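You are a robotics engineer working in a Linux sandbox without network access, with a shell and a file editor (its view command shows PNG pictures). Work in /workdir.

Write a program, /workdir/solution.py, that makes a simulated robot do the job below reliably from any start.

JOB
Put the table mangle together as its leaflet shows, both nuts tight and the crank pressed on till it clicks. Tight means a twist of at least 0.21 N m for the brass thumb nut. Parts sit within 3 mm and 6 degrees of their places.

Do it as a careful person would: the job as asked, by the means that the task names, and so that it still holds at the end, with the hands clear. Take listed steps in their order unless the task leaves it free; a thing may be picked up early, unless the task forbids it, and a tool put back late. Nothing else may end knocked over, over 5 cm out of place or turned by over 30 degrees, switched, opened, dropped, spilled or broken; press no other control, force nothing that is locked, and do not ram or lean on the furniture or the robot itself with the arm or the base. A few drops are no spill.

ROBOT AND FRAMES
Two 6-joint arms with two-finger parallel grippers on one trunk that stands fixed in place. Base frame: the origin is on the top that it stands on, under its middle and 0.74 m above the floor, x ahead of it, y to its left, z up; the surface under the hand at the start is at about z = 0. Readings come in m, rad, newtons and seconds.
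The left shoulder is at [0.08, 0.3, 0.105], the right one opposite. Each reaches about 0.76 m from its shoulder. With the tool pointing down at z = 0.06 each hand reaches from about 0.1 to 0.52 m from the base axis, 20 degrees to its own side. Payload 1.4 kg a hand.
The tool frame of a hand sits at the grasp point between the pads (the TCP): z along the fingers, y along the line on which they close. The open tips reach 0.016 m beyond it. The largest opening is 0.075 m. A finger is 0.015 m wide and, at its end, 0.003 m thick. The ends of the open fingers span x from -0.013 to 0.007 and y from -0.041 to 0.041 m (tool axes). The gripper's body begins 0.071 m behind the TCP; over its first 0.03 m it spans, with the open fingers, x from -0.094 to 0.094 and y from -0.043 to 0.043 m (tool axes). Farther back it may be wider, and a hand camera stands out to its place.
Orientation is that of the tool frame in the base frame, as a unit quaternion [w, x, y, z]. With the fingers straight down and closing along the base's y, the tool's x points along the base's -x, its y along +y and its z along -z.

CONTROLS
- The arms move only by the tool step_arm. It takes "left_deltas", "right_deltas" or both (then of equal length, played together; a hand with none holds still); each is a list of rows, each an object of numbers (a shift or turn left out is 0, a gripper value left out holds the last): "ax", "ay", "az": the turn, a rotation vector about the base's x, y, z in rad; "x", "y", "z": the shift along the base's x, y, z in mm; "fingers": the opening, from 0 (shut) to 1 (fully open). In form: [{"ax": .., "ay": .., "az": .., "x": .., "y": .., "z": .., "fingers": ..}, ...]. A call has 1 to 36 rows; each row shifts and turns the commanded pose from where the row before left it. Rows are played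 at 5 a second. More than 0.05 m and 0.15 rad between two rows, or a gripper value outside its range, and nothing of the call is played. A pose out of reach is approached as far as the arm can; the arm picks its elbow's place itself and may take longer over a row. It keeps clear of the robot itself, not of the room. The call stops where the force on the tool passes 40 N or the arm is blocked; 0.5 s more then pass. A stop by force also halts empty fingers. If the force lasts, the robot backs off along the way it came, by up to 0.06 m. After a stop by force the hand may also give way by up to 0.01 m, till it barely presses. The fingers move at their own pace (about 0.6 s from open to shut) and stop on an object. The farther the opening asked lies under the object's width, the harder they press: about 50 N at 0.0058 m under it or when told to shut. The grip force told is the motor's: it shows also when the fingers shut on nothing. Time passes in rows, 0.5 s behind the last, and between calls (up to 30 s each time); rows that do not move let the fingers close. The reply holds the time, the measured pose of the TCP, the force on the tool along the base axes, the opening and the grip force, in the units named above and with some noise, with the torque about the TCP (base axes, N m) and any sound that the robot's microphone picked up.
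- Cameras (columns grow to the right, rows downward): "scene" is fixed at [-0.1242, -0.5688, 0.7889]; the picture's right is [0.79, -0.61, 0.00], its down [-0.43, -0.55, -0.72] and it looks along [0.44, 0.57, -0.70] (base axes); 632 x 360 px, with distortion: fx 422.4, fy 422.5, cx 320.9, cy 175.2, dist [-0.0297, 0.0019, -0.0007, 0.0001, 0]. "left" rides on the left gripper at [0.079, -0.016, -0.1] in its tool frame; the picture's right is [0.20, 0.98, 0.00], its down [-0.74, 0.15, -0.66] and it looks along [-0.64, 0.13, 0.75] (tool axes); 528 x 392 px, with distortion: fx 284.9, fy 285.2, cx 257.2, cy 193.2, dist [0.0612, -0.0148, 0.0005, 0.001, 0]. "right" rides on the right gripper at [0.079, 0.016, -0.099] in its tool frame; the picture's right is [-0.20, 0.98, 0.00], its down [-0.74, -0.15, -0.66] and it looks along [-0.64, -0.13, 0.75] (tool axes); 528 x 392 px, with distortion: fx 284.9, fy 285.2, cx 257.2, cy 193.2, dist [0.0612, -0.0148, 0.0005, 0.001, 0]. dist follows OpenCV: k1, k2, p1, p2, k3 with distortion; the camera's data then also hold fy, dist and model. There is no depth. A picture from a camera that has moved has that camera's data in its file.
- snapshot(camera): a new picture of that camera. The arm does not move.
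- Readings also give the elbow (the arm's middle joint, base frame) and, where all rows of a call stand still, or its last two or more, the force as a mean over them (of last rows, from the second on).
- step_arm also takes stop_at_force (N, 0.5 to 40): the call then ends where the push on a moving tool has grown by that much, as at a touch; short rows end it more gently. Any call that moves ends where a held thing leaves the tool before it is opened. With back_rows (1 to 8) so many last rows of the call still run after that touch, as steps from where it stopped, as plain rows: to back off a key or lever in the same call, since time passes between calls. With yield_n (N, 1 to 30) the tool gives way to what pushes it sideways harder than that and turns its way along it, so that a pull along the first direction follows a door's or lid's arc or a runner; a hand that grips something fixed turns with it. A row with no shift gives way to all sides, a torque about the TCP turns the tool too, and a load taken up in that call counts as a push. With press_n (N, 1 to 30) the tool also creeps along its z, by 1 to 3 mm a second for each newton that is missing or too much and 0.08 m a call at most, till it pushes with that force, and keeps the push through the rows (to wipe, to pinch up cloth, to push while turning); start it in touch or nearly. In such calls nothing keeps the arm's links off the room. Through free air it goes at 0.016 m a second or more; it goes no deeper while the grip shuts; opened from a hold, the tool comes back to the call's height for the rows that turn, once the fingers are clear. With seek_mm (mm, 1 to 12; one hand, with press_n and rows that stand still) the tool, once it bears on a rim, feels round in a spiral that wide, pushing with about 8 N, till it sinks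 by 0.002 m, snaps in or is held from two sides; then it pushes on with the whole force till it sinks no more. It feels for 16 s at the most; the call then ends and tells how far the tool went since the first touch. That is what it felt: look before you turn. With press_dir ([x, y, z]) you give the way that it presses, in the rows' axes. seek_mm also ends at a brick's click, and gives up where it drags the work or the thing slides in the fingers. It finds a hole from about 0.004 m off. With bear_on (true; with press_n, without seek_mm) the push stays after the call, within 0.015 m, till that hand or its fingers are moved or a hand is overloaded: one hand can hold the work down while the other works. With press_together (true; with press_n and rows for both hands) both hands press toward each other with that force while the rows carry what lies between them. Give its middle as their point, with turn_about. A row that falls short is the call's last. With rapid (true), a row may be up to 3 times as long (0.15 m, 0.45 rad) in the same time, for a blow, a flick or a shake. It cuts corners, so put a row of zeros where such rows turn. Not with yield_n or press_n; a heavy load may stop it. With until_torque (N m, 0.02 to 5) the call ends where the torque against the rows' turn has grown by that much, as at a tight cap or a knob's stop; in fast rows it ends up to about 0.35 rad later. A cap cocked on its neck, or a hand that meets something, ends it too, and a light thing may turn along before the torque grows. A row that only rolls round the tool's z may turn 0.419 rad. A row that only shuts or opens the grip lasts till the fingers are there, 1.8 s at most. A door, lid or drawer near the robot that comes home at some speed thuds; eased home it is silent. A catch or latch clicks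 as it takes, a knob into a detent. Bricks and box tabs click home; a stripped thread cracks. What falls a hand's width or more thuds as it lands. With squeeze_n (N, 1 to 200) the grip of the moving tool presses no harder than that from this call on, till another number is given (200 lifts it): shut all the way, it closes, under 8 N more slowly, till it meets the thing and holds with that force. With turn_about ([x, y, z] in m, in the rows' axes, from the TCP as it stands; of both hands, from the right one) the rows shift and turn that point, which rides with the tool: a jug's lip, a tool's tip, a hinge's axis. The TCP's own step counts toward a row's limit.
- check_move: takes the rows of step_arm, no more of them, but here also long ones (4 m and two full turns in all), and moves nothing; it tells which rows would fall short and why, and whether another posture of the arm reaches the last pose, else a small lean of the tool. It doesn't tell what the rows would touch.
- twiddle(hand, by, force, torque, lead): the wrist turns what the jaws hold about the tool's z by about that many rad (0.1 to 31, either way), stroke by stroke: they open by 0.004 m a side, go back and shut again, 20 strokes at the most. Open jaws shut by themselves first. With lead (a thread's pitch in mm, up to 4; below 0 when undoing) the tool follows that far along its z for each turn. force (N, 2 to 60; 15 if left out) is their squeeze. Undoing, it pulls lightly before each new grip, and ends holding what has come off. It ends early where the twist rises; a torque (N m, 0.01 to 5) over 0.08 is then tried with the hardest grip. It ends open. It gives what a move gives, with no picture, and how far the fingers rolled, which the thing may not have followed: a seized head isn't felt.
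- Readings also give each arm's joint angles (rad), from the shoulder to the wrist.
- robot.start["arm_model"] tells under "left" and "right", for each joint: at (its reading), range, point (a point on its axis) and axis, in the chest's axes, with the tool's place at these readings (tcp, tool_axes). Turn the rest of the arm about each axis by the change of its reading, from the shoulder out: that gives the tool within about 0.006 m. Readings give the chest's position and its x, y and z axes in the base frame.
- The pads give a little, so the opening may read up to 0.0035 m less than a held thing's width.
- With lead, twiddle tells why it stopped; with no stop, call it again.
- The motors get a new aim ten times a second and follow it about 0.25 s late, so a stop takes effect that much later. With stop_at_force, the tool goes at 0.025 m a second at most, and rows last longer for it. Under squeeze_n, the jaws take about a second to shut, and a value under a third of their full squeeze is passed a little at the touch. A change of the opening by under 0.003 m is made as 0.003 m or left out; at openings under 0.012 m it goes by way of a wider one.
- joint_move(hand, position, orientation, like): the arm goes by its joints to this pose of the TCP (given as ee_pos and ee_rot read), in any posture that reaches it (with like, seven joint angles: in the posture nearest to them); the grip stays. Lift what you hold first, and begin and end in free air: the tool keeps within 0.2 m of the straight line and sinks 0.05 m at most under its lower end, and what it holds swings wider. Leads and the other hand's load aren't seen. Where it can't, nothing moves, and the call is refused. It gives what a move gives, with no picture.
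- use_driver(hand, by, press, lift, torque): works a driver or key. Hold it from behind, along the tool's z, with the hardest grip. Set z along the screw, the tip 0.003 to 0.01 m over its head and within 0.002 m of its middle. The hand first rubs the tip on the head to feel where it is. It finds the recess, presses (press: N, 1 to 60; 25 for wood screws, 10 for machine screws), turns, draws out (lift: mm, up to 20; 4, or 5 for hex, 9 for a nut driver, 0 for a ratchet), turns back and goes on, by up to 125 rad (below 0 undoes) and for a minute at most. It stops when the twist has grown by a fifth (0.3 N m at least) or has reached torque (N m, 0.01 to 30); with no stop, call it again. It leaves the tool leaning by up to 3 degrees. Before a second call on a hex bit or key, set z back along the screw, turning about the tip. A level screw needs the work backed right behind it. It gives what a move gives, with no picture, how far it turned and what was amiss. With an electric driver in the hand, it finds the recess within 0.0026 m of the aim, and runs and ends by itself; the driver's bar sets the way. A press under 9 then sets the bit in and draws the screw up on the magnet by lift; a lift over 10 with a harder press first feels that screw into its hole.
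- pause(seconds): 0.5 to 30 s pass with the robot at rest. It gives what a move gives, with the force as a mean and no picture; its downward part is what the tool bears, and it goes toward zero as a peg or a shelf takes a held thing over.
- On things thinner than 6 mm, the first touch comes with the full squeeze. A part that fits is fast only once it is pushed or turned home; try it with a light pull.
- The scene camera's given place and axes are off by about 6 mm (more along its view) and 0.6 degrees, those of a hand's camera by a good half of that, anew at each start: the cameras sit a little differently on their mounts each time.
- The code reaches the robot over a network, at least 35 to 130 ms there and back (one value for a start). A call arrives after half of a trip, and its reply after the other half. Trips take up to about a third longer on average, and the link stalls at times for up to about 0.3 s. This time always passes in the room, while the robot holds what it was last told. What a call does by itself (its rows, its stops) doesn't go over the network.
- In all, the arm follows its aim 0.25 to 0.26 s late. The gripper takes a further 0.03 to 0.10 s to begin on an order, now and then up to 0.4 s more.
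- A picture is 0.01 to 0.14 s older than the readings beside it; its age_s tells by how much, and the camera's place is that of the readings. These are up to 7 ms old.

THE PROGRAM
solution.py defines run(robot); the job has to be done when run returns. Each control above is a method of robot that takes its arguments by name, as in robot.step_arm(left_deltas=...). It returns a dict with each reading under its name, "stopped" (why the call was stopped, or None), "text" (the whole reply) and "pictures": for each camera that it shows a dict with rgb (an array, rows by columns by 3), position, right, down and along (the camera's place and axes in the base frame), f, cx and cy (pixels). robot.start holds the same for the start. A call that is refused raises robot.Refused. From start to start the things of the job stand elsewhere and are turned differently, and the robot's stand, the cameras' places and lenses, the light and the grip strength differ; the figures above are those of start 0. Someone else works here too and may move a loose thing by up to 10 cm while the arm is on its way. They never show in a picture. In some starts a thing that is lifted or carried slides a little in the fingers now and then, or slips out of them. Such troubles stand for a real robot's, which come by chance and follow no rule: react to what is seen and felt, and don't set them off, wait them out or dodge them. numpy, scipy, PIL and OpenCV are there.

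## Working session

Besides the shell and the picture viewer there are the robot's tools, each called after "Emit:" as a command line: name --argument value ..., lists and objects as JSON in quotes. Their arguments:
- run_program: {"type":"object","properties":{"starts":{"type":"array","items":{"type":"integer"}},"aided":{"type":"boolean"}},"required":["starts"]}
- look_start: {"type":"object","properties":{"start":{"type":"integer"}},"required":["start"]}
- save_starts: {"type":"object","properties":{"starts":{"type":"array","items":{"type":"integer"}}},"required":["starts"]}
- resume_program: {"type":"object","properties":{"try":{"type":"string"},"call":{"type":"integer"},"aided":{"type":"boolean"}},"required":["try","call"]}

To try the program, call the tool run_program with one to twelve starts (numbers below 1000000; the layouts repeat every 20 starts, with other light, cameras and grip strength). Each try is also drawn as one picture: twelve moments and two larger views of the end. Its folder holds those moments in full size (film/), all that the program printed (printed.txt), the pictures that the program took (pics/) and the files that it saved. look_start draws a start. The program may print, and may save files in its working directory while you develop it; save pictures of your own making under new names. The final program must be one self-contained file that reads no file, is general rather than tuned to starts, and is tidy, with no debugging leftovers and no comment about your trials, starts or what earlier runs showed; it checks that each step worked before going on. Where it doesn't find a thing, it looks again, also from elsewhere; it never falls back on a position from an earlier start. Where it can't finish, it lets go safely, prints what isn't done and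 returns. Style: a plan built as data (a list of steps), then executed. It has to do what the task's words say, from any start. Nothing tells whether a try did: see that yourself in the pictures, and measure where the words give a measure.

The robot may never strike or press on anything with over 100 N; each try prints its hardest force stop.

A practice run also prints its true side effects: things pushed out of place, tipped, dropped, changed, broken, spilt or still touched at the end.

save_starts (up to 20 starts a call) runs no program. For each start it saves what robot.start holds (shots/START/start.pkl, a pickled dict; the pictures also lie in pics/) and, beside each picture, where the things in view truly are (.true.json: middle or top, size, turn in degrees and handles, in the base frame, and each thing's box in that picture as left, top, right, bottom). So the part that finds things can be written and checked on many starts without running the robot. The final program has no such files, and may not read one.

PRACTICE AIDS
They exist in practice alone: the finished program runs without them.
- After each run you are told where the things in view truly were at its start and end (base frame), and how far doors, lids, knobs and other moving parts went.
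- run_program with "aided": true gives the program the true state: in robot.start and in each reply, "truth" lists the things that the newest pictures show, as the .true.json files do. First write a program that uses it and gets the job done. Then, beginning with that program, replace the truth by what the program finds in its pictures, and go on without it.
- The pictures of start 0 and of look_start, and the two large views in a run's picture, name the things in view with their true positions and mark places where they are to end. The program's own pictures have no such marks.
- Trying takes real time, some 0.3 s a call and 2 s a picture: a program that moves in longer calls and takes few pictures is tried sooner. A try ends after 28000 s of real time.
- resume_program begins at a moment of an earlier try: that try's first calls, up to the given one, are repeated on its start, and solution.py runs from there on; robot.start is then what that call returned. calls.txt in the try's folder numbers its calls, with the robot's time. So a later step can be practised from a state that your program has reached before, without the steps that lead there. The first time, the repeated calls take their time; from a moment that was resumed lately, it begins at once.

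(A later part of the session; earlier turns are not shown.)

```bash
cd /workdir; cat src/50_belief.py src/60_planning.py src/65_grasping.py
```

```text
# ----------------------------------------------------------------------------
# What is believed: one Kalman filter over the arms' errors and the things' poses
# ----------------------------------------------------------------------------

def sigmas(millimetres, degrees):
    return np.r_[np.ones(3) * millimetres, np.ones(3) * degrees * DEG]


class Body:
    """Something with a pose on a parent: the table (None), an arm or another body."""

    def __init__(self, name, solid, local, parent=None):
        self.name, self.solid, self.local, self.parent = name, solid, local, parent
        self.slots = None

    def placed(self, change=None):
        pose = self.local if change is None else self.local @ motion(change[self.slots])
        return pose if self.parent is None else self.parent.placed(change) @ pose

    def correct(self, change):
        self.local = self.local @ motion(change)


def lineage(body):
    return [] if body is None else [body] + lineage(body.parent)


def relative(a, b, change=None):
    return b.placed(change) if a is None else inverse(a.placed(change)) @ b.placed(change)


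class Belief:
    def __init__(self):
        self.bodies, self.covariance = [], np.zeros((0, 0))

    def add(self, body, sigma):
        known = len(self.covariance)
        body.slots = np.arange(known, known + len(sigma))
        self.bodies.append(body)
        self.covariance = np.pad(self.covariance, (0, len(sigma)))
        self.loosen(body.slots, sigma)
        return body

    def loosen(self, slots, sigma, keep=1.0):
        """Keep a share of the present errors and add new ones."""
        self.covariance[slots] *= keep
        self.covariance[:, slots] *= keep
        self.covariance[slots, slots] += np.square(sigma)

    def assume(self, body, parent, local, sigma):
        body.parent, body.local = parent, local
        self.loosen(body.slots, sigma, keep=0.0)

    def slope(self, a, b):
        """How the pose of b, seen from a, changes with each error."""
        size = len(self.covariance)
        slope, back = np.zeros((6, size)), inverse(relative(a, b))
        for body in set(lineage(a)) ^ set(lineage(b)):
            for slot in body.slots:
                step = back @ relative(a, b, 1e-6 * (np.arange(size) == slot))
                slope[:, slot] = 1e6 * np.r_[step[:3, 3], step[2, 1], step[0, 2], step[1, 0]]
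        return slope

    def doubt(self, a, b):
        slope = self.slope(a, b)
        return slope @ self.covariance @ slope.T

    def hand_over(self, body, parent):
        """From now on the body rides on another parent."""
        carry = np.eye(len(self.covariance))
        carry[body.slots] = self.slope(parent, body)
        self.covariance = carry @ self.covariance @ carry.T
        body.local, body.parent = relative(parent, body), parent

    def learn(self, slope, information, evidence):
        """Take in a measurement of slope @ errors, given in information form."""
        cross = self.covariance @ slope.T
        gain = cross @ np.linalg.inv(np.eye(len(slope)) + information @ slope @ cross)
        change = gain @ evidence
        self.covariance = self.covariance - gain @ information @ cross.T
        self.covariance = (self.covariance + self.covariance.T) / 2
        for body in self.bodies:
            body.correct(change[body.slots])


# ----------------------------------------------------------------------------
# Driving an arm whose joints are springs with friction
# ----------------------------------------------------------------------------

OFFSET_SIGMA = np.array([0.8, 0.9, 0.8, 2.8, 1.5, 3.5]) * DEG
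TOOL_SIGMA = 5.0
SLACK_SIGMA = np.array([0.07, 0.05, 0.05, 0.09, 0.12, 0.09]) * DEG
BACKLASH = np.array([0.13, 0, 0, 0, 0.02, 0.04]) * DEG
FRICTION = np.array([0.15, 0.33, 0.2, 0.27, 0.24, 0.22]) * DEG
STIFFNESS = np.array([80.0, 80, 80, 10, 10, 10]) * 1000
AIM_SIGMA = sigmas(0.5, 0.08)
LEVER = np.array([450.0, 450, 350, 250, 170, 100])


class Trouble(Exception):
    """Something did not go as planned."""


class Arm:
    """An arm, and as a body of the belief its tool frame.

    Joint angles are the true ones; only `aim` and `link` are in the motors' terms.
    """

    def __init__(self, hand, belief, reading):
        self.name, self.belief, self.load = hand, belief, None
        self.parent = belief.add(Body("base", None, arm_base(hand)), sigmas((14, 9, 7), (0.35, 0.65, 0.5)))
        self.error = np.zeros(12)
        belief.add(self, np.r_[OFFSET_SIGMA, SLACK_SIGMA])
        self.camera = belief.add(Body("camera", None, camera_mount(hand), self), sigmas((2.5, 2.5, 3.5), 0.25))
        self.link = self.motors(reading)
        self.aim, self.push = link_poses(arm_base(hand), self.link)[-1], np.zeros(6)
        self.bias, self.band, self.weight, self.weighs_at = np.zeros(6), FRICTION.copy(), 0.0, np.zeros(3)
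        self.drive_doubt = np.diag(np.square(np.r_[np.full(6, 0.2 * DEG), 0.3 * FRICTION, 0]))
        self.gap = FULL_GAP
        self.read(reading)
        belief.learn(belief.slope(None, self)[:3], np.eye(3) / TOOL_SIGMA ** 2, np.zeros(3))

    @property
    def offsets(self):
        return self.error[:6] + self.error[6:]

    @property
    def joints(self):
        return self.link + self.offsets

    @property
    def solid(self):
        return fingers_solid(round(self.gap, 1))

    def placed(self, change=None):
        extra = 0 if change is None else change[self.slots[:6]] + change[self.slots[6:]]
        return link_poses(self.parent.placed(change), self.joints + extra)[-1]

    def correct(self, change):
        self.error = self.error + change

    def solve(self, tool):
        return solve_joints(self.parent.local, tool)

    def room(self, joints):
        return joint_room(joints - self.offsets)

    def motors(self, reading):
        w, x, y, z = reading[self.name + "_ee_rot"]
        pose = shift(*1000 * np.array(reading[self.name + "_ee_pos"]))
        pose[:3, :3] = Rotation.from_quat([x, y, z, w]).as_matrix()
        return solve_joints(arm_base(self.name), pose)

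    def read(self, reading):
        self.follow(self.motors(reading))
        self.gap = 1000 * reading[self.name + "_finger_gap"]
        self.force = np.array(reading[self.name + "_ft_force"])
        self.torque = np.array(reading[self.name + "_wrist_torque"])

    def follow(self, motors):
        self.motor_joints = motors
        self.link = np.clip(self.link, motors - BACKLASH, motors + BACKLASH)

    def lead(self, joints, force, point):
        """How far the joints' aims must lead for the tool to exert a force at one of its points."""
        poses = link_poses(self.parent.local, joints)
        levers = apply(poses[-1], point) - np.array([pose[:3, 3] for pose in poses[:6]])
        return (np.cross(levers, force) * [pose[:3, axis] for pose, axis in zip(poses, AXES)]).sum(1) / STIFFNESS

    def bear(self, weight, point):
        self.weight, self.weighs_at = weight, point
        self.drive_doubt[12] = self.drive_doubt[:, 12] = 0
        self.drive_doubt[12, 12] = (0.25 * weight) ** 2

    def rows(self, path, fingers, leads):
        """The rows for a path of joint angles; each joint is led by what friction and loads hold back."""
        rows, last = [], self.joints
        for joints, lead in zip(path, np.broadcast_to(leads, path.shape)):
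            moving = np.abs(joints - last) * LEVER > 0.2
            self.push = np.where(moving, np.sign(joints - last), self.push)
            last = np.where(moving, joints, last)
            lead = lead + self.bias + self.push * self.band + self.lead(joints, self.weight * Z, self.weighs_at)
            aim = link_poses(arm_base(self.name), joints - self.offsets + lead)[-1]
            step = np.round((aim - self.aim)[:3, 3], 1)
            spin = np.round(Rotation.from_matrix(aim[:3, :3] @ self.aim[:3, :3].T).as_rotvec(), 3)
            self.aim[:3, 3] += step
            self.aim[:3, :3] = turn(spin)[:3, :3] @ self.aim[:3, :3]
            rows.append(dict(zip(("x", "y", "z", "ax", "ay", "az"), map(float, [*step, *spin]))))
            if fingers is not None:
                rows[-1]["fingers"] = float(np.clip(fingers / FULL_GAP, 0, 1))
        return rows

    def travelled(self, distance):
        """After a move the small errors are partly new."""
        keep = 0.99 * math.exp(-distance / 0.3)
        self.error[6:] *= keep
        self.belief.loosen(self.slots[6:], SLACK_SIGMA * math.sqrt(1 - keep ** 2), keep)
        drift = (0.012 + 0.08 * (1 - keep)) * DEG
        self.drive_doubt += np.diag(np.square(np.r_[np.full(6, drift), 0.015 * FRICTION, 0]))

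    def learn_drive(self, moved):
        """A joint that was moved in free air rests on an edge of its friction band."""
        base = arm_base(self.name)
        command = solve_joints(base, self.aim)
        scatter = np.array([solve_joints(base, self.aim @ motion(step)) - command for step in np.diag(AIM_SIGMA)])[:, moved]
        slope = np.c_[np.eye(6), np.diag(self.push), self.lead(self.joints, Z, self.weighs_at)][moved]
        surprise = (command - self.motor_joints)[moved] - slope @ np.r_[self.bias, self.band, self.weight]
        cross = self.drive_doubt @ slope.T
        trust = np.linalg.inv(slope @ cross + scatter.T @ scatter + (0.06 * DEG) ** 2 * np.eye(len(slope)))
        if np.isfinite(trust).all():
            gain = cross @ trust / max(1.0, math.sqrt(surprise @ trust @ surprise) / 4)
            change = gain @ surprise
            self.bias, self.weight = self.bias + change[:6], self.weight + change[12]
            self.band = np.clip(self.band + change[6:12], 0.2 * FRICTION, 3 * FRICTION)
            self.drive_doubt -= gain @ cross.T


# ----------------------------------------------------------------------------
# Free space, routes and viewpoints
# ----------------------------------------------------------------------------

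POLE_RADIUS = 75.0
FAR = 40.0


def arm_balls(arm, joints, gap, load=None):
    """Centres (for each set of joint angles) and radii of the balls that fill an arm and its load."""
    poses = link_poses(arm.parent.local, joints)
    groups = [(poses[k], balls) for k, balls in LINK_BALLS.items()] + [(poses[-1], hand_balls(arm.name, round(gap)))]
    if load is not None:
        groups.append((poses[-1], np.c_[load, np.full(len(load), 2.0)]))
    return (np.concatenate([apply(pose, balls[:, :3]) for pose, balls in groups], -2),
            np.concatenate([balls[:, 3] for _, balls in groups]))


class Space:
    """The free space of one arm among placed solids, zones to keep out of and the other arm."""

    def __init__(self, arm, placed, zones, other, other_joints):
        self.arm, self.zones = arm, zones
        points = [apply(pose, solid.surface) for solid, pose in placed]
        self.tree = cKDTree(np.vstack(points + [-1000 * Z]), balanced_tree=False, compact_nodes=False)
        self.set_other(other, other_joints, other.gap)

    def set_other(self, other, joints, gap):
        centres, radii = arm_balls(other, joints, gap)
        picks = (radii > 10) | (np.arange(len(radii)) % 6 == 0)
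        bases = [apply(each.parent.local, BASE_BALLS[:, :3]) for each in (self.arm, other)]
        self.balls = np.vstack([centres[picks], *bases])
        self.radii = np.r_[radii[picks], BASE_BALLS[:, 3], BASE_BALLS[:, 3]] + 14

    def clearance(self, joints, gap, load=None):
        """The least room round the arm for each set of joint angles, up to FAR."""
        centres, radii = arm_balls(self.arm, np.atleast_2d(joints), gap, load)
        upper = len(LINK_BALLS[1])
        room = np.minimum(centres[..., 2], np.hypot(centres[..., 0], centres[..., 1]) - POLE_RADIUS)
        for zone in self.zones:
            room = np.minimum(room, zone.distance(centres))
        for group in (radii < 15, radii >= 15):
            near = self.tree.query(centres[:, group], distance_upper_bound=FAR + radii[group].max())[0]
            room[:, group] = np.minimum(room[:, group], near)
        room = np.minimum((room - radii).min(1), FAR)
        picks = np.flatnonzero((radii > 10) | (np.arange(len(radii)) % 6 == 0))
        picks = picks[picks >= upper + len(LINK_BALLS[2])]
        outer = centres[:, picks]
        between = cdist(outer.reshape(-1, 3), self.balls).reshape(*outer.shape[:2], -1) - self.radii
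        own = np.linalg.norm(outer[:, :, None] - centres[:, None, :upper], axis=3) - radii[:upper] - 14
        return np.minimum(room, (np.minimum(between.min(2), own.min(2)) - radii[picks]).min(1))

    def passable(self, a, b, gap, load, margins):
        """Is the straight way between two postures clear? Near an end its own margin will do."""
        length = (np.abs(b - a) * LEVER).sum()
        parts = spread(0, 1, 12 / max(length, 1))
        needed = np.minimum(margins[1], np.minimum(margins[0] + 0.15 * length * parts,
                                                   margins[2] + 0.15 * length * (1 - parts)))
        joints = a + np.outer(parts, b - a)
        return all((self.clearance(joints[k::5], gap, load) >= needed[k::5]).all()
                   for k in (2, 0, 4, 1, 3) if k < len(parts))

    def route(self, start, goal, gap, load=None, margin=16.0):
        """Postures to pass through on a clear way, or None."""
        first, last = np.minimum(self.clearance(np.array([start, goal]), gap, load) - 1, margin)
        if self.passable(start, goal, gap, load, (first, margin, last)):
            return [goal]
        generator = np.random.default_rng(0)
        tools = link_poses(self.arm.parent.local, np.array([start, goal]))[-1]
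        for scatter in (0.1, 0.2, 0.35, 0.55):
            ends = []
            for end, tool, least in ((start, tools[0], first), (goal, tools[1], last)):
                lifts = generator.uniform(0, 0.7, (60, 1)) * (0, -0.7, 0, -0.6, 0, 0)
                ways = np.vstack([end + lifts + scatter * generator.normal(size=(60, 6)),
                                  [self.arm.solve(shift(z=up) @ tool) for up in (30, 60, 100)]])
                ways = ways[self.arm.room(ways) > 0.04]
                ways = ways[self.clearance(ways, gap, load) > margin]
                ways = ways[np.argsort(np.abs((ways - end) * LEVER).sum(1))]
                clear = (way for way in ways[:25] if self.passable(end, way, gap, load, (least, margin, margin)))
                ends.append([end] + [way for way, _ in zip(clear, range(8))])
            pairs = sorted(((a, b) for a in ends[0] for b in ends[1]),
                           key=lambda pair: np.abs(np.diff([start, *pair, goal], axis=0) * LEVER).sum())
            for a, b in pairs:
                if self.passable(a, b, gap, load, (first if a is start else margin, margin, last if b is goal else margin)):
                    return [way for way in (a, b) if way is not start and way is not goal] + [goal]
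        return None


def joint_path(arm, start, postures, pace=1.0):
    """Joint angles row by row through the postures, easing in and out."""
    points = np.array([start, *postures])
    fine = np.vstack([np.linspace(a, b, 40, endpoint=False) for a, b in zip(points, points[1:])] + [points[-1:]])
    tools = link_poses(arm.parent.local, fine)[-1]
    steps = np.array([apart(a, b) for a, b in zip(tools, tools[1:])]) / (36 * pace, 0.11 * pace)
    effort = np.r_[0, np.cumsum(np.maximum(steps.max(1), np.abs(np.diff(fine, axis=0)).max(1) / (0.14 * pace)) + 1e-9)]
    count = int(math.ceil(effort[-1])) + 2
    speeds = np.minimum(1, np.minimum(np.arange(count) + 0.6, np.arange(count)[::-1] + 0.4) / 1.6)
    marks = np.cumsum(speeds) / speeds.sum() * effort[-1]
    return np.stack([np.interp(marks, effort, column) for column in fine.T], 1)


def viewpoints(arm, target, distances, pixel=(0.0, -0.2)):
    """Joint angles from which the camera sees a point just beyond the fingertips."""
    ray = unit([*pixel, 1.0])
    level = turn(unit(np.cross(ray, Z) + 1e-9), math.acos(ray[2]))
    rolls = np.array([turn(Z, roll) for roll in np.arange(0, 360, 15) * DEG]) @ level @ inverse(arm.camera.local)
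    eyes = np.array([shift(*target) @ turn(Z, bearing) @ turn(Y, (90 + dip) * DEG) @ shift(z=-distance)
                     for bearing in np.arange(0, 360, 15) * DEG for dip in (12, 25, 40, 55, 70) for distance in distances])
    joints = arm.solve(eyes[:, None] @ rolls)
    return joints[(arm.room(joints) > 0.08) & (np.abs(joints[..., 0]) < 2.1)]


@lru_cache(maxsize=None)
def open_sight(hand):
    """On a grid of directions from the camera: which of them pass the open fingers and the palm."""
    flat = np.stack(np.meshgrid(np.arange(-45, 46), np.arange(-33, 34), indexing="ij"), -1).reshape(-1, 2) / 50
    back = inverse(camera_mount(hand))
    depth = cast_all([(fingers_solid(FULL_GAP), back), (OWN_PALM, back)], unit(np.c_[flat, np.ones(len(flat))]))[0]
    passing = np.isinf(depth).reshape(91, 67).astype(np.uint8)
    return cv2.erode(passing, np.ones((7, 7)), borderType=cv2.BORDER_CONSTANT, borderValue=0).astype(bool)


def unhidden(hand, seen):
    """Which points, in the camera's frame, show well inside the picture and beside the fingers."""
    cells = np.clip(np.round(50 * seen[..., :2] / np.maximum(seen[..., 2:], 1)) + (45, 33), 0, (90, 66)).astype(int)
    return open_sight(hand)[cells[..., 0], cells[..., 1]] & (seen[..., 2] > 40)


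def sharpness(doubt, marks, eyes, shown):
    """How well a body's marks would be known after seeing those that show from each eye, on a log scale."""
    slopes = np.array([np.c_[np.eye(3), np.cross(np.eye(3), mark).T] for mark in marks])
    squares = slopes.swapaxes(1, 2) @ slopes
    rays = marks - eyes[:, None]
    weights = shown / (0.2 + (0.005 * np.linalg.norm(rays, axis=2)) ** 2) / 2
    along = np.einsum("mna,nai->mni", unit(rays), slopes)
    information = np.einsum("mn,nij->mij", weights, squares) - (along * weights[..., None]).swapaxes(1, 2) @ along
    left = np.linalg.inv(np.eye(6) + doubt @ information) @ doubt
    return -0.5 * np.log(np.einsum("mij,ji->m", left, squares.mean(0)))


# ----------------------------------------------------------------------------
# Kinds of parts, their seats in the frame, and the choice of grasps
# ----------------------------------------------------------------------------

PAD = 8.0
Grasp = namedtuple("Grasp", "tool width cost")
Hold = namedtuple("Hold", "worth arm grasp pose joints")


class Kind:
    """A sort of part: its shape, the turns that leave it alike, and where it can be pinched.

    A pinch is a point between the pads, the line on which they close, the width there and a cost.
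    """

    def __init__(self, name, solid, pinches, axis=Z, order=1, lying=0.0, squeeze=25.0, weight=0.2):
        self.name, self.solid, self.lying, self.squeeze = name, solid, lying, squeeze
        self.axis, self.order, self.weight, self.middle = axis, order, weight, solid.surface.mean(0)
        self.alike = np.array([turn(axis, 2 * math.pi * k / order) for k in range(order)])
        self.load = thinned(solid.surface, max(5.0, np.ptp(solid.corners, axis=0).max() / 24))
        self.grasps = []
        for centre, line, width, cost in pinches:
            balls = hand_balls("left", width + 8)
            for side in BOTH:
                level = shift(*centre)
                level[:3, :3] = np.array([np.cross(side * line, across(line)[0]), side * line, across(line)[0]]).T
                for tilt in np.arange(0, 360, 7.5 if order < 3 or axis[2] else 15) * DEG:
                    tool = level @ turn(Y, tilt) @ shift(z=-PAD)
                    if (solid.distance(apply(tool, balls[:, :3])) - balls[:, 3]).min() > 2:
                        self.grasps.append(Grasp(tool, width, cost))
        self.tools = np.array([grasp.tool for grasp in self.grasps])

    def nearest(self, pose, like):
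        """Of the poses that are as good as `pose`, the one that is nearest to `like`."""
        if self.order > 2:
            u, v = across(self.axis)
            seen = pose[:3, :3].T @ like[:3, :3]
            return pose @ turn(self.axis, math.atan2(v @ seen @ u - u @ seen @ v, u @ seen @ u + v @ seen @ v))
        return min(pose @ self.alike, key=lambda other: apart(other, like)[1])


def roller_kind(name, solid, weight):
    return Kind(name, solid, [((0, 0, 0), X, 44, 0)], Y, 24, lying=22, squeeze=200, weight=weight)


BEARINGS = Kind("bearing", BEARING, [((0, 0, 20.5), Y, 15, 0)], order=2, weight=0.6)
BLOCKS = Kind("pressure block", BLOCK, [((0, 0, 24), Y, 15, 0)], order=2)
SPRINGS = Kind("spring", SPRING, [((0, 0, 17), Y, 16.3, 0)], order=24)
NUTS = Kind("nut", NUT, [((0, 0, 14.5), Y, 28, 0)], order=24)
WOOD_ROLLERS = roller_kind("wooden roller", WOOD_ROLLER, 4.0)
RUBBER_ROLLERS = roller_kind("rubber roller", RUBBER_ROLLER, 5.5)
BEAMS = Kind("top beam", BEAM, [((0, y, 23), X, 13.6, abs(y) / 60) for y in (-15, 0, 15)], order=2, squeeze=200,
             weight=4.0)
BOARDS = Kind("feed board", BOARD, [((19.25, y, 20), X, 11.5, abs(y) / 120) for y in (-30, 0, 30)], squeeze=200)
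CRANKS = Kind("crank", CRANK, [((0, -5, 0), X, 22, 0), ((24, -20, 0), Y, 8, 0.3)], lying=11, squeeze=200)

# A seat is a pose in the frame. The part goes in against `out`, held as in `leaning`. It is let go at
# the distance `release` from there, first meets the frame at `entry`, and waits at `hover`.
Seat = namedtuple("Seat", "pose leaning out release entry hover play")

BEARING_Z, WOOD_Z, RUBBER_Z, BLOCK_Z = 34.0, 58.0, 102.0, 102.0


def seat_at(x, y, z, release, entry, hover, spin=0.0, lean=0.0, play=1.1):
    pose = shift(x, y, z) @ turn(Z, spin)
    return Seat(pose, pose @ turn(Y, lean), Z, release - z, entry - z, hover - z, play)


def bearing_seat(side):
    return seat_at(0, side * POST_Y, BEARING_Z, POST_TOP - 8, POST_TOP, POST_TOP + 40)


def roller_seat(z):
    return seat_at(0, 0, z, z, POST_TOP + 22, STUD_TOP + 25, play=2.0)


def block_seat(side):
    return seat_at(0, side * POST_Y, BLOCK_Z, POST_TOP - 11, POST_TOP, POST_TOP + 40)


def spring_seat(side):
    return seat_at(0, side * POST_Y, BLOCK_Z + 26.5, BLOCK_Z + 27.5, BLOCK_Z + 38, PILLAR_TOP + 8)


def nut_seat(side):
    return seat_at(-side * STUD_X, side * POST_Y, PILLAR_TOP + 10, STUD_TOP - 4, STUD_TOP, STUD_TOP + 12)


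def board_seat(side):
    return seat_at(side * (PIN_X + 4), 0, SHELF_TOP, SHELF_TOP + 2.5, PIN_TOP + 1, PIN_TOP + 14,
                   0 if side > 0 else math.pi, 5 * DEG)


BEAM_SEAT = seat_at(0, 0, PILLAR_TOP, PILLAR_TOP + 3, STUD_TOP, STUD_TOP + 12)
CRANK_SEAT = Seat(shift(0, -146, RUBBER_Z), shift(0, -146, RUBBER_Z), -Y, 0, 16, 30, 0.8)


def holds(space, kind, pose, way, wanted=None, opening=14):
    """The best hold for each grasp with which the arm can move a part from a pose by each shift of a way."""
    arm = space.arm
    indices = np.arange(len(kind.grasps)) if wanted is None else np.array(sorted(wanted), int)
    poses = pose @ kind.alike
    tools = poses[:, None] @ kind.tools[indices]
    joints = np.array([arm.solve(shift(*step) @ tools) for step in way])
    room = arm.room(joints).min(0)
    room[np.abs(np.nan_to_num(joints[0] - joints[-1])).max(-1) > 1.0] = -9
    leaning = np.arccos(np.clip(-tools[..., 2, 2], -1, 1))
    promise = np.minimum(room / 0.22, 1) - 0.25 * leaning ** 2 - 0.04 * np.nan_to_num(np.abs(joints[0, ..., 4:])).sum(-1)
    found = {}
    for column in np.flatnonzero((room > 0.045).any(0)):
        grasp = kind.grasps[indices[column]]
        rows = [row for row in np.argsort(-promise[:, column]) if room[row, column] > 0.045]
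        gap = min(grasp.width + opening, FULL_GAP)
        clear = space.clearance(joints[:, rows, column].reshape(-1, 6), gap).reshape(len(way), -1).min(0)
        worth = promise[rows, column] + np.minimum(clear, 4) / 8 - 0.5 - grasp.cost
        if clear.max() > 0.3:
            best = np.argmax(np.where(clear > 0.3, worth, -9))
            found[indices[column]] = Hold(worth[best], arm, grasp, poses[rows[best]], joints[:, rows[best], column])
    return found


def best_transfer(picks, places):
    """Of holds by arm and grasp at two places, the best pair that has both in common."""
    pairs = [(picks[hand][k], places[hand][k]) for hand in picks for k in picks[hand] if k in places[hand]]
    return max(pairs, key=pair_worth, default=None)


def pair_worth(pair):
    return min(hold.worth for hold in pair) + 0.1 * sum(hold.worth for hold in pair) - 0.2
```

```bash
cd /workdir; cat src/70_robot.py src/80_handling.py
```

```text
# ----------------------------------------------------------------------------
# Moving and looking
# ----------------------------------------------------------------------------

PARKED = {hand: np.array([0.95 * side, -0.45, 1.0, 1.35, 0, 0]) for hand, side in SIDE.items()}
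GOOD_FIT, FRAME_FIT = 0.3, 0.42


class Dropped(Trouble):
    """The part has left the fingers."""


class Station:
    """The robot, and all that is known of the table before it."""

    def __init__(self, robot):
        self.robot, self.belief = robot, Belief()
        self.arms = {hand: Arm(hand, self.belief, robot.start) for hand in SIDE}
        self.things, self.zones, self.frame = [], [], None

    def other(self, arm):
        return self.arms["left" if arm.name == "right" else "right"]

    def space(self, arm, without=(), parked=False):
        other = self.other(arm)
        placed = [(thing.solid, thing.placed()) for thing in self.things if thing is not arm.load and thing not in without]
        return Space(arm, placed, self.zones, other, PARKED[other.name] if parked else other.joints)

    def call(self, control, **arguments):
        reply = getattr(self.robot, control)(**arguments)
        for arm in self.arms.values():
            arm.read(reply)
        return reply

    def play(self, arm, path, fingers=None, free=True, rest=0, leads=0.0, **options):
        """Go along a path of joint angles; `free` tells that nothing is touched on the way."""
        path = np.atleast_2d(path)
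        if (arm.room(path) < -0.35).any():
            raise Trouble("a pose is out of the arm's reach")
        start = arm.joints
        rows = arm.rows(path, fingers, leads) + [{}] * rest
        for first in range(0, len(rows), 36):
            if len(path) > 1:
                arm.link = path[min(first + 36, len(path)) - 2] - arm.offsets
            stopped = self.call("step_arm", **{arm.name + "_deltas": rows[first:first + 36]}, **options)["stopped"]
            if stopped:
                arm.aim = link_poses(arm_base(arm.name), arm.motor_joints)[-1]
                raise Trouble(stopped)
        arm.travelled(np.abs(np.diff([start, *path], axis=0)).sum(0).max())
        moved = np.abs(path - start).max(0) * LEVER > 0.2
        if free and moved.any():
            arm.learn_drive(moved)

    def straight(self, arm, tool, step=8.0, **options):
        """Move the tool along a straight line, by so many mm a row."""
        start = arm.placed()
        distance, angle = apart(start, tool)
        count = int(max(distance, 250 * angle) / step) + 1
        self.play(arm, arm.solve(np.array([blend(start, tool, (k + 1) / count) for k in range(count)])), **options)

    def settle(self, arm, tool, tolerance=0.6, tries=5, loose=Z):
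        """Correct what friction leaves of a move, mainly across the loose way; tells how far off the tool still is."""
        for attempt in range(tries + 1):
            error = (arm.placed() - tool)[:3, 3]
            off = math.hypot(np.linalg.norm(error - 0.65 * (error @ loose) * loose), 40 * apart(arm.placed(), tool)[1])
            if off < tolerance or attempt == tries:
                return off
            self.straight(arm, tool)

    def travel(self, arm, joints, fingers=None, space=None):
        """Go through free air to a posture."""
        load = None if arm.load is None else apply(arm.load.local, arm.load.kind.load)
        space = space or self.space(arm)
        gap = max(arm.gap, fingers or 0)
        route = space.route(arm.joints, joints, gap, load) or space.route(arm.joints, joints, gap, load, margin=7)
        if route is None:
            raise Trouble("no clear way")
        self.play(arm, joint_path(arm, arm.joints, route, 1.0 if load is None else 0.6), fingers)
        if self.settle(arm, link_poses(arm.parent.local, joints)[-1], 2.5, 2) > 12:
            raise Trouble("the arm did not get where it was sent")

    def park(self, arm):
        if np.abs(arm.joints - PARKED[arm.name]).max() > 0.15:
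            self.travel(arm, PARKED[arm.name])

    def set_fingers(self, arm, gap, **options):
        rows = [{"fingers": float(np.clip(gap / FULL_GAP, 0, 1))}, {}]
        self.call("step_arm", **{arm.name + "_deltas": rows}, **options)

    def snapshot(self, arm):
        shot = Shot(self.robot.snapshot(camera=arm.name)["pictures"][arm.name])
        arm.follow(solve_joints(arm_base(arm.name), shot.read @ inverse(camera_mount(arm.name))))
        return shot

    def in_sight(self, arm, without=None):
        """The solids that can hide something from an arm's camera, with their poses in it."""
        back, other = inverse(arm.camera.placed()), self.other(arm)
        solids = [(body.solid, body) for body in (arm, other, *self.things) if body is not without]
        return [(solid, back @ body.placed()) for solid, body in (*solids, (OWN_PALM, arm), (WRIST, other))]

    def measure(self, arm, shot, body):
        """Fit a body to a picture and, if it is there, learn from that. Returns the fit, or None."""
        pose, slope = relative(arm.camera, body), self.belief.slope(arm.camera, body)
        extents, rough = np.ptp(body.solid.corners, axis=0), 0.2 if body is self.frame or body is arm else 0.6
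        line, spans = pose[:3, :3].T @ apply(pose, body.solid.marks.mean(0)), np.maximum(np.roll(extents, 1), np.roll(extents, 2))
        noise = np.diag(np.square([0.2] * 3 + list(rough * 1.3 / spans)))
        noise[:3, :3] += np.outer(line, line) * (rough / np.median(extents)) ** 2
        prior = slope @ self.belief.covariance @ slope.T + noise + np.diag(np.square([0.4] * 3 + list(0.4 / spans)))
        least, most = (FRAME_FIT, 1200) if body is self.frame else (GOOD_FIT, 700)
        starts = np.random.default_rng(0).multivariate_normal(np.zeros(6), prior, 5)
        others, fits = self.in_sight(arm, body), []
        for start in (None, *starts):
            fits.append(fit_edges(shot, lambda v: [(body.solid, pose @ motion(v))], prior, others, start, most=most))
            if fits[-1].support > least + 0.1 or fits[0].count < 15:
                break
        fit = max(fits, key=lambda fit: fit.support * (fit.count >= 15) * min(1, fit.count / (0.7 * fits[0].count + 1)))
        self.noted(arm, shot, body, pose, fit)
        if fit.support < least or fit.count < 15:
            return None
        soften = np.linalg.inv(np.eye(6) + 0.5 * fit.information @ noise)
        evidence = (fit.information + np.linalg.inv(prior)) @ fit.values
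        self.belief.learn(slope, 0.5 * soften @ fit.information, 0.5 * soften @ evidence)
        return fit

    def look(self, arm, *bodies):
        """Take a picture and measure the frame and the bodies in it; tells whether all of these were there."""
        shot = self.snapshot(arm)
        if self.frame is not None and self.frame not in bodies:
            self.measure(arm, shot, self.frame)
        return all([self.measure(arm, shot, body) for body in bodies])

    def view(self, arm, body, pose=None, liking=None):
        """Take the camera to where it learns most about a body at a pose; liking(joints) adds to the choice."""
        pose = body.placed() if pose is None else pose
        marks, other = body.solid.marks, self.other(arm)
        doubt = self.belief.doubt(None if body is self.frame else self.frame, body)
        joints = viewpoints(arm, apply(pose, marks.mean(0)), (160, 210, 270, 340))
        backs = np.linalg.inv(link_poses(arm.parent.local, joints)[-1] @ arm.camera.local)
        seen, eyes = apply(backs @ pose, marks), np.linalg.inv(backs @ pose)[:, :3, 3]
        extra = -0.05 * np.abs(joints - arm.joints).sum(1) + (0 if liking is None else liking(joints))
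        shown = unhidden(arm.name, seen)

        def worth(rows):
            return 2 * sharpness(doubt, marks, eyes[rows], shown[rows]) + 2 * shown[rows].mean(1) + extra[rows]

        solids = [(thing.solid, thing.placed()) for thing in self.things if thing is not body]
        solids += [(other.solid, other.placed()), (WRIST, other.placed())]
        space, order, clear = self.space(arm), np.argsort(-worth(slice(None))), []
        for batch in np.array_split(order, len(order) // 80 + 1):
            clear += list(batch[space.clearance(joints[batch], FULL_GAP) > 20][:7])
            if len(clear) > 50:
                break
        for k in clear:
            depth = cast_all([(solid, backs[k] @ where) for solid, where in solids], unit(seen[k]))[0]
            shown[k] &= depth > np.linalg.norm(seen[k], axis=1) - 4
        for k in np.array(clear, int)[np.argsort(-worth(clear))[:8]]:
            if space.route(arm.joints, joints[k], FULL_GAP) is not None:
                self.travel(arm, joints[k], FULL_GAP, space)
                return True
        return False

    def inspect(self, arm, body, liking=None):
        """Look at a body from a good place; tells whether it was there."""
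        return self.view(arm, body, liking=liking) and self.look(arm, body)

    def calibrate_camera(self, arm):
        """Find how the camera sits on its mount from the fingers in its pictures."""
        for gap in (25, 50, FULL_GAP):
            self.set_fingers(arm, gap)
            self.measure(arm, self.snapshot(arm), arm)

    def calibrate_arm(self, arm, count=5):
        """Find the arm's errors from the frame, seen with the wrist in unlike postures."""
        taken, good = [arm.joints], 0

        def unlike(joints):
            return 0.8 * np.linalg.norm((joints[:, None] - taken) * (1.5, 1, 1, 1, 1, 0.5), axis=2).min(1).clip(0, 1.4)

        for _ in range(2 * count):
            good += self.inspect(arm, self.frame, unlike)
            taken.append(arm.joints)
            if good == count:
                return
        raise Trouble("the frame cannot be made out")


# ----------------------------------------------------------------------------
# Handling parts
# ----------------------------------------------------------------------------

LIFT = 40.0
SLIDING = sigmas((1, 0.1, 1), (0.2, 1.5, 0.2))
PECKS = [(0, 0), (0, 0), (1, 0), (-1, 0), (0, 1), (0, -1), (1, 1), (-1, -1), (1, -1), (-1, 1)]


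class Part(Body):
    def __init__(self, kind, pose):
        super().__init__(kind.name, kind.solid, pose)
        self.kind, self.seat = kind, None


class Fitter(Station):
    """Picks parts up, passes them on and puts them into their seats."""

    def pick(self, part, hold):
        arm, grasp, kind = hold.arm, hold.grasp, part.kind
        self.park(self.other(arm))
        if np.ptp(part.solid.corners) > 100 and not self.inspect(arm, part):
            raise Trouble(f"the {part.name} is not where it was")
        self.travel(arm, hold.joints[-1], FULL_GAP)

        def tool(height):
            return shift(z=height) @ kind.nearest(part.placed(), hold.pose) @ grasp.tool

        if not self.look(arm, part):
            raise Trouble(f"the {part.name} is not where it was")
        self.straight(arm, tool(22), fingers=grasp.width + 24)
        self.look(arm, part)
        self.straight(arm, tool(3), fingers=grasp.width + 14)
        self.look(arm, part)
        self.settle(arm, tool(0), 0.7)
        part.local = kind.nearest(part.placed(), hold.pose)
        self.grip(arm, part, grasp)
        self.shift_weight(arm, kind.weight)
        self.straight(arm, shift(z=LIFT) @ arm.placed(), 5)
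        self.check_load(arm)

    def grip(self, arm, part, grasp):
        """Shut the fingers on a part, which turns and moves into the middle between the pads."""
        self.set_fingers(arm, 0, squeeze_n=part.kind.squeeze)
        if not -4.5 < arm.gap - grasp.width < 2.5:
            self.set_fingers(arm, grasp.width + 14)
            raise Trouble(f"the fingers did not close on the {part.name} as they should")
        off = as_motion(relative(arm, part) @ grasp.tool) * (1, 0, 1, 0, 1, 0)
        self.belief.assume(part, arm, motion(off) @ inverse(grasp.tool), np.zeros(6))
        self.unsettle(part, sigmas((1.5, 0.25, 1.5), (0.6, 3, 0.6)))
        arm.load, arm.grasp = part, grasp

    def shift_weight(self, arm, weight):
        """Take a load's weight on or off, without moving the tool."""
        point, change = apply(arm.load.local, arm.load.kind.middle), weight - arm.weight
        arm.bear(weight, point)
        if abs(change) > 1:
            leads = np.outer(np.linspace(-0.75, 0, 4), arm.lead(arm.joints, change * Z, point))
            self.play(arm, [arm.joints] * 4, free=False, leads=leads)

    def unsettle(self, part, sigma):
        """Allow for a held part having moved between the pads; sigma is along and about the tool's axes."""
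        back = inverse(part.local)
        carry = np.kron(np.eye(2), back[:3, :3])
        carry[:3, 3:] = np.cross(apply(back, PAD * Z), back[:3, :3].T).T
        self.belief.covariance[np.ix_(part.slots, part.slots)] += carry @ np.diag(sigma ** 2) @ carry.T

    def check_load(self, arm):
        if arm.gap < arm.grasp.width - 5:
            raise Dropped(f"the {arm.load.name} has slipped out")
        self.look(arm, arm.load)

    def release(self, arm, parent, pose, sigma, opening=7):
        self.shift_weight(arm, 0)
        part, arm.load = arm.load, None
        self.set_fingers(arm, arm.gap + opening)
        self.belief.assume(part, parent, pose, sigma)

    def work_in(self, arm, tool, out, depth):
        """Push the tool toward a pose, circling once if it sticks; tells whether it got within a depth of it."""
        u, v = across(out)

        def near():
            self.note('work', arm, tool)
            return (arm.placed() - tool)[:3, 3] @ out < depth

        self.straight(arm, tool, 2, free=False)
        if near():
            return True
        angles = np.linspace(0, 4 * math.pi, 17)[1:]
        steps = [3.5 * math.sin(angle / 4) * (math.cos(angle) * u + math.sin(angle) * v) for angle in angles]
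        self.play(arm, arm.solve(np.array([shift(*step) @ tool for step in steps])), free=False)
        return near()

    def insert(self, arm, seat, hold):
        part = arm.load
        inside = inverse(self.frame.placed()) @ hold.pose
        out = self.frame.placed()[:3, :3] @ seat.out

        def tool(distance):
            return self.frame.placed() @ shift(*distance * seat.out) @ inside @ inverse(part.local)

        self.travel(arm, arm.solve(tool(seat.hover)))
        self.unsettle(part, SLIDING)
        self.check_load(arm)
        self.straight(arm, tool(seat.entry + 12))
        self.look(arm, part)
        watchers = [arm, self.other(arm)] if self.view(self.other(arm), part) else [arm]
        for aside in PECKS:
            for above in (12, 6):
                self.straight(arm, tool(seat.entry + above))
                for watcher in watchers:
                    self.look(watcher, part)
            offset = shift(*seat.play * np.dot(aside, across(out)))
            self.straight(arm, offset @ tool(seat.entry + 3))
            self.settle(arm, offset @ tool(seat.entry + 3), 0.7, 3, out)
            self.note('above', arm, offset @ tool(seat.entry + 3))
            stages = spread(seat.entry - 6, min(seat.release, seat.entry - 6), 14)
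            if all(self.work_in(arm, offset @ tool(distance), out, 3) for distance in stages):
                break
            self.unsettle(part, SLIDING)
        else:
            raise Trouble(f"the {part.name} does not go in")
        for watcher in watchers:
            self.look(watcher, part)
        away = tool(max(seat.hover, seat.release + 30))
        self.release(arm, self.frame, part.kind.nearest(seat.pose, inside), sigmas((0.7, 0.7, 4), 2))
        self.straight(arm, away)
        part.seat = seat
        for watcher in watchers:
            self.look(watcher, part)

    def put_down(self, arm, hold):
        part = arm.load

        def tool(height):
            return shift(z=height) @ hold.pose @ inverse(part.local)

        self.travel(arm, arm.solve(tool(LIFT)))
        self.check_load(arm)
        self.straight(arm, tool(6))
        self.settle(arm, tool(4), 0.8)
        self.straight(arm, tool(-2), 2, free=False)
        self.release(arm, None, hold.pose, sigmas((1.5, 1.5, 0.4), (0.2, 0.2, 2)), 12)
        self.straight(arm, shift(z=LIFT) @ arm.placed())
        self.look(arm, part)

    def plan_moves(self, part, seat):
        """Pairs of holds that bring a part to its seat: at once, or by way of the table."""
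        kind, frame = part.kind, self.frame.placed()
        spaces = {hand: self.space(arm, (part,), parked=True) for hand, arm in self.arms.items()}
        way = [frame[:3, :3] @ seat.out * distance for distance in (seat.release, seat.entry, seat.hover)]
        lift = [0 * Z, LIFT * Z]
        picks = {hand: holds(space, kind, part.placed(), lift) for hand, space in spaces.items()}
        places = {hand: holds(space, kind, frame @ seat.leaning, way, opening=6) for hand, space in spaces.items()}
        direct = best_transfer(picks, places)
        best, worth = direct and [direct], pair_worth(direct) + 0.3 if direct else -9
        if worth < 0.85:
            for pose in self.resting_places(part, picks, places):
                downs, ups = ({hand: holds(spaces[hand], kind, pose, lift, found) if found else {}
                               for hand, found in ends.items()} for ends in (picks, places))
                legs = [best_transfer(picks, downs), best_transfer(ups, places)]
                if all(legs) and min(map(pair_worth, legs)) > worth:
                    best, worth = legs, min(map(pair_worth, legs))
        if not best:
            raise Trouble(f"no way to bring the {part.name} to its place")
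        return best

    def resting_places(self, part, picks, places):
        """The most promising free places on the table to put a part down and take it anew."""
        kind = part.kind
        turns = np.arange(0, 360 if kind.order == 1 else 180 if kind.order == 2 else 1, 30) * DEG
        poses = np.array([shift(x, y, z + kind.lying) @ turn(Z, spin) for x, y, z in self.free_spots(part) for spin in turns])
        promise = []
        for ends in (picks, places):
            best = np.full(len(poses), -9.0)
            for found in ends.values():
                for hold in sorted(found.values(), key=lambda hold: -hold.worth)[:8]:
                    tools = poses[:, None] @ kind.alike @ hold.grasp.tool
                    room = np.minimum(*(hold.arm.room(hold.arm.solve(shift(z=up) @ tools)) for up in (0, LIFT))).max(1)
                    best = np.maximum(best, np.minimum(room / 0.3, hold.worth + 0.2 * room))
            promise.append(best)
        order = np.argsort(-np.minimum(*promise) - 0.1 * np.add(*promise))
        return poses[order[:14:2]]

    def free_spots(self, part):
        frame = self.frame.placed()
        return [apply(frame, (x, 0, BASE_TOP)) for x in (0,)] if part.kind is BEARINGS else \
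            [apply(self.rest.placed(), (0, y, 6)) for y in (-50, 0, 50)]

    def bring(self, part, seat):
        for _ in range(3):
            legs = self.plan_moves(part, seat)
            pick, place = legs[0]
            self.pick(part, pick)
            if len(legs) == 1:
                return place
            self.put_down(pick.arm, place)
        raise Trouble("too many moves")
```

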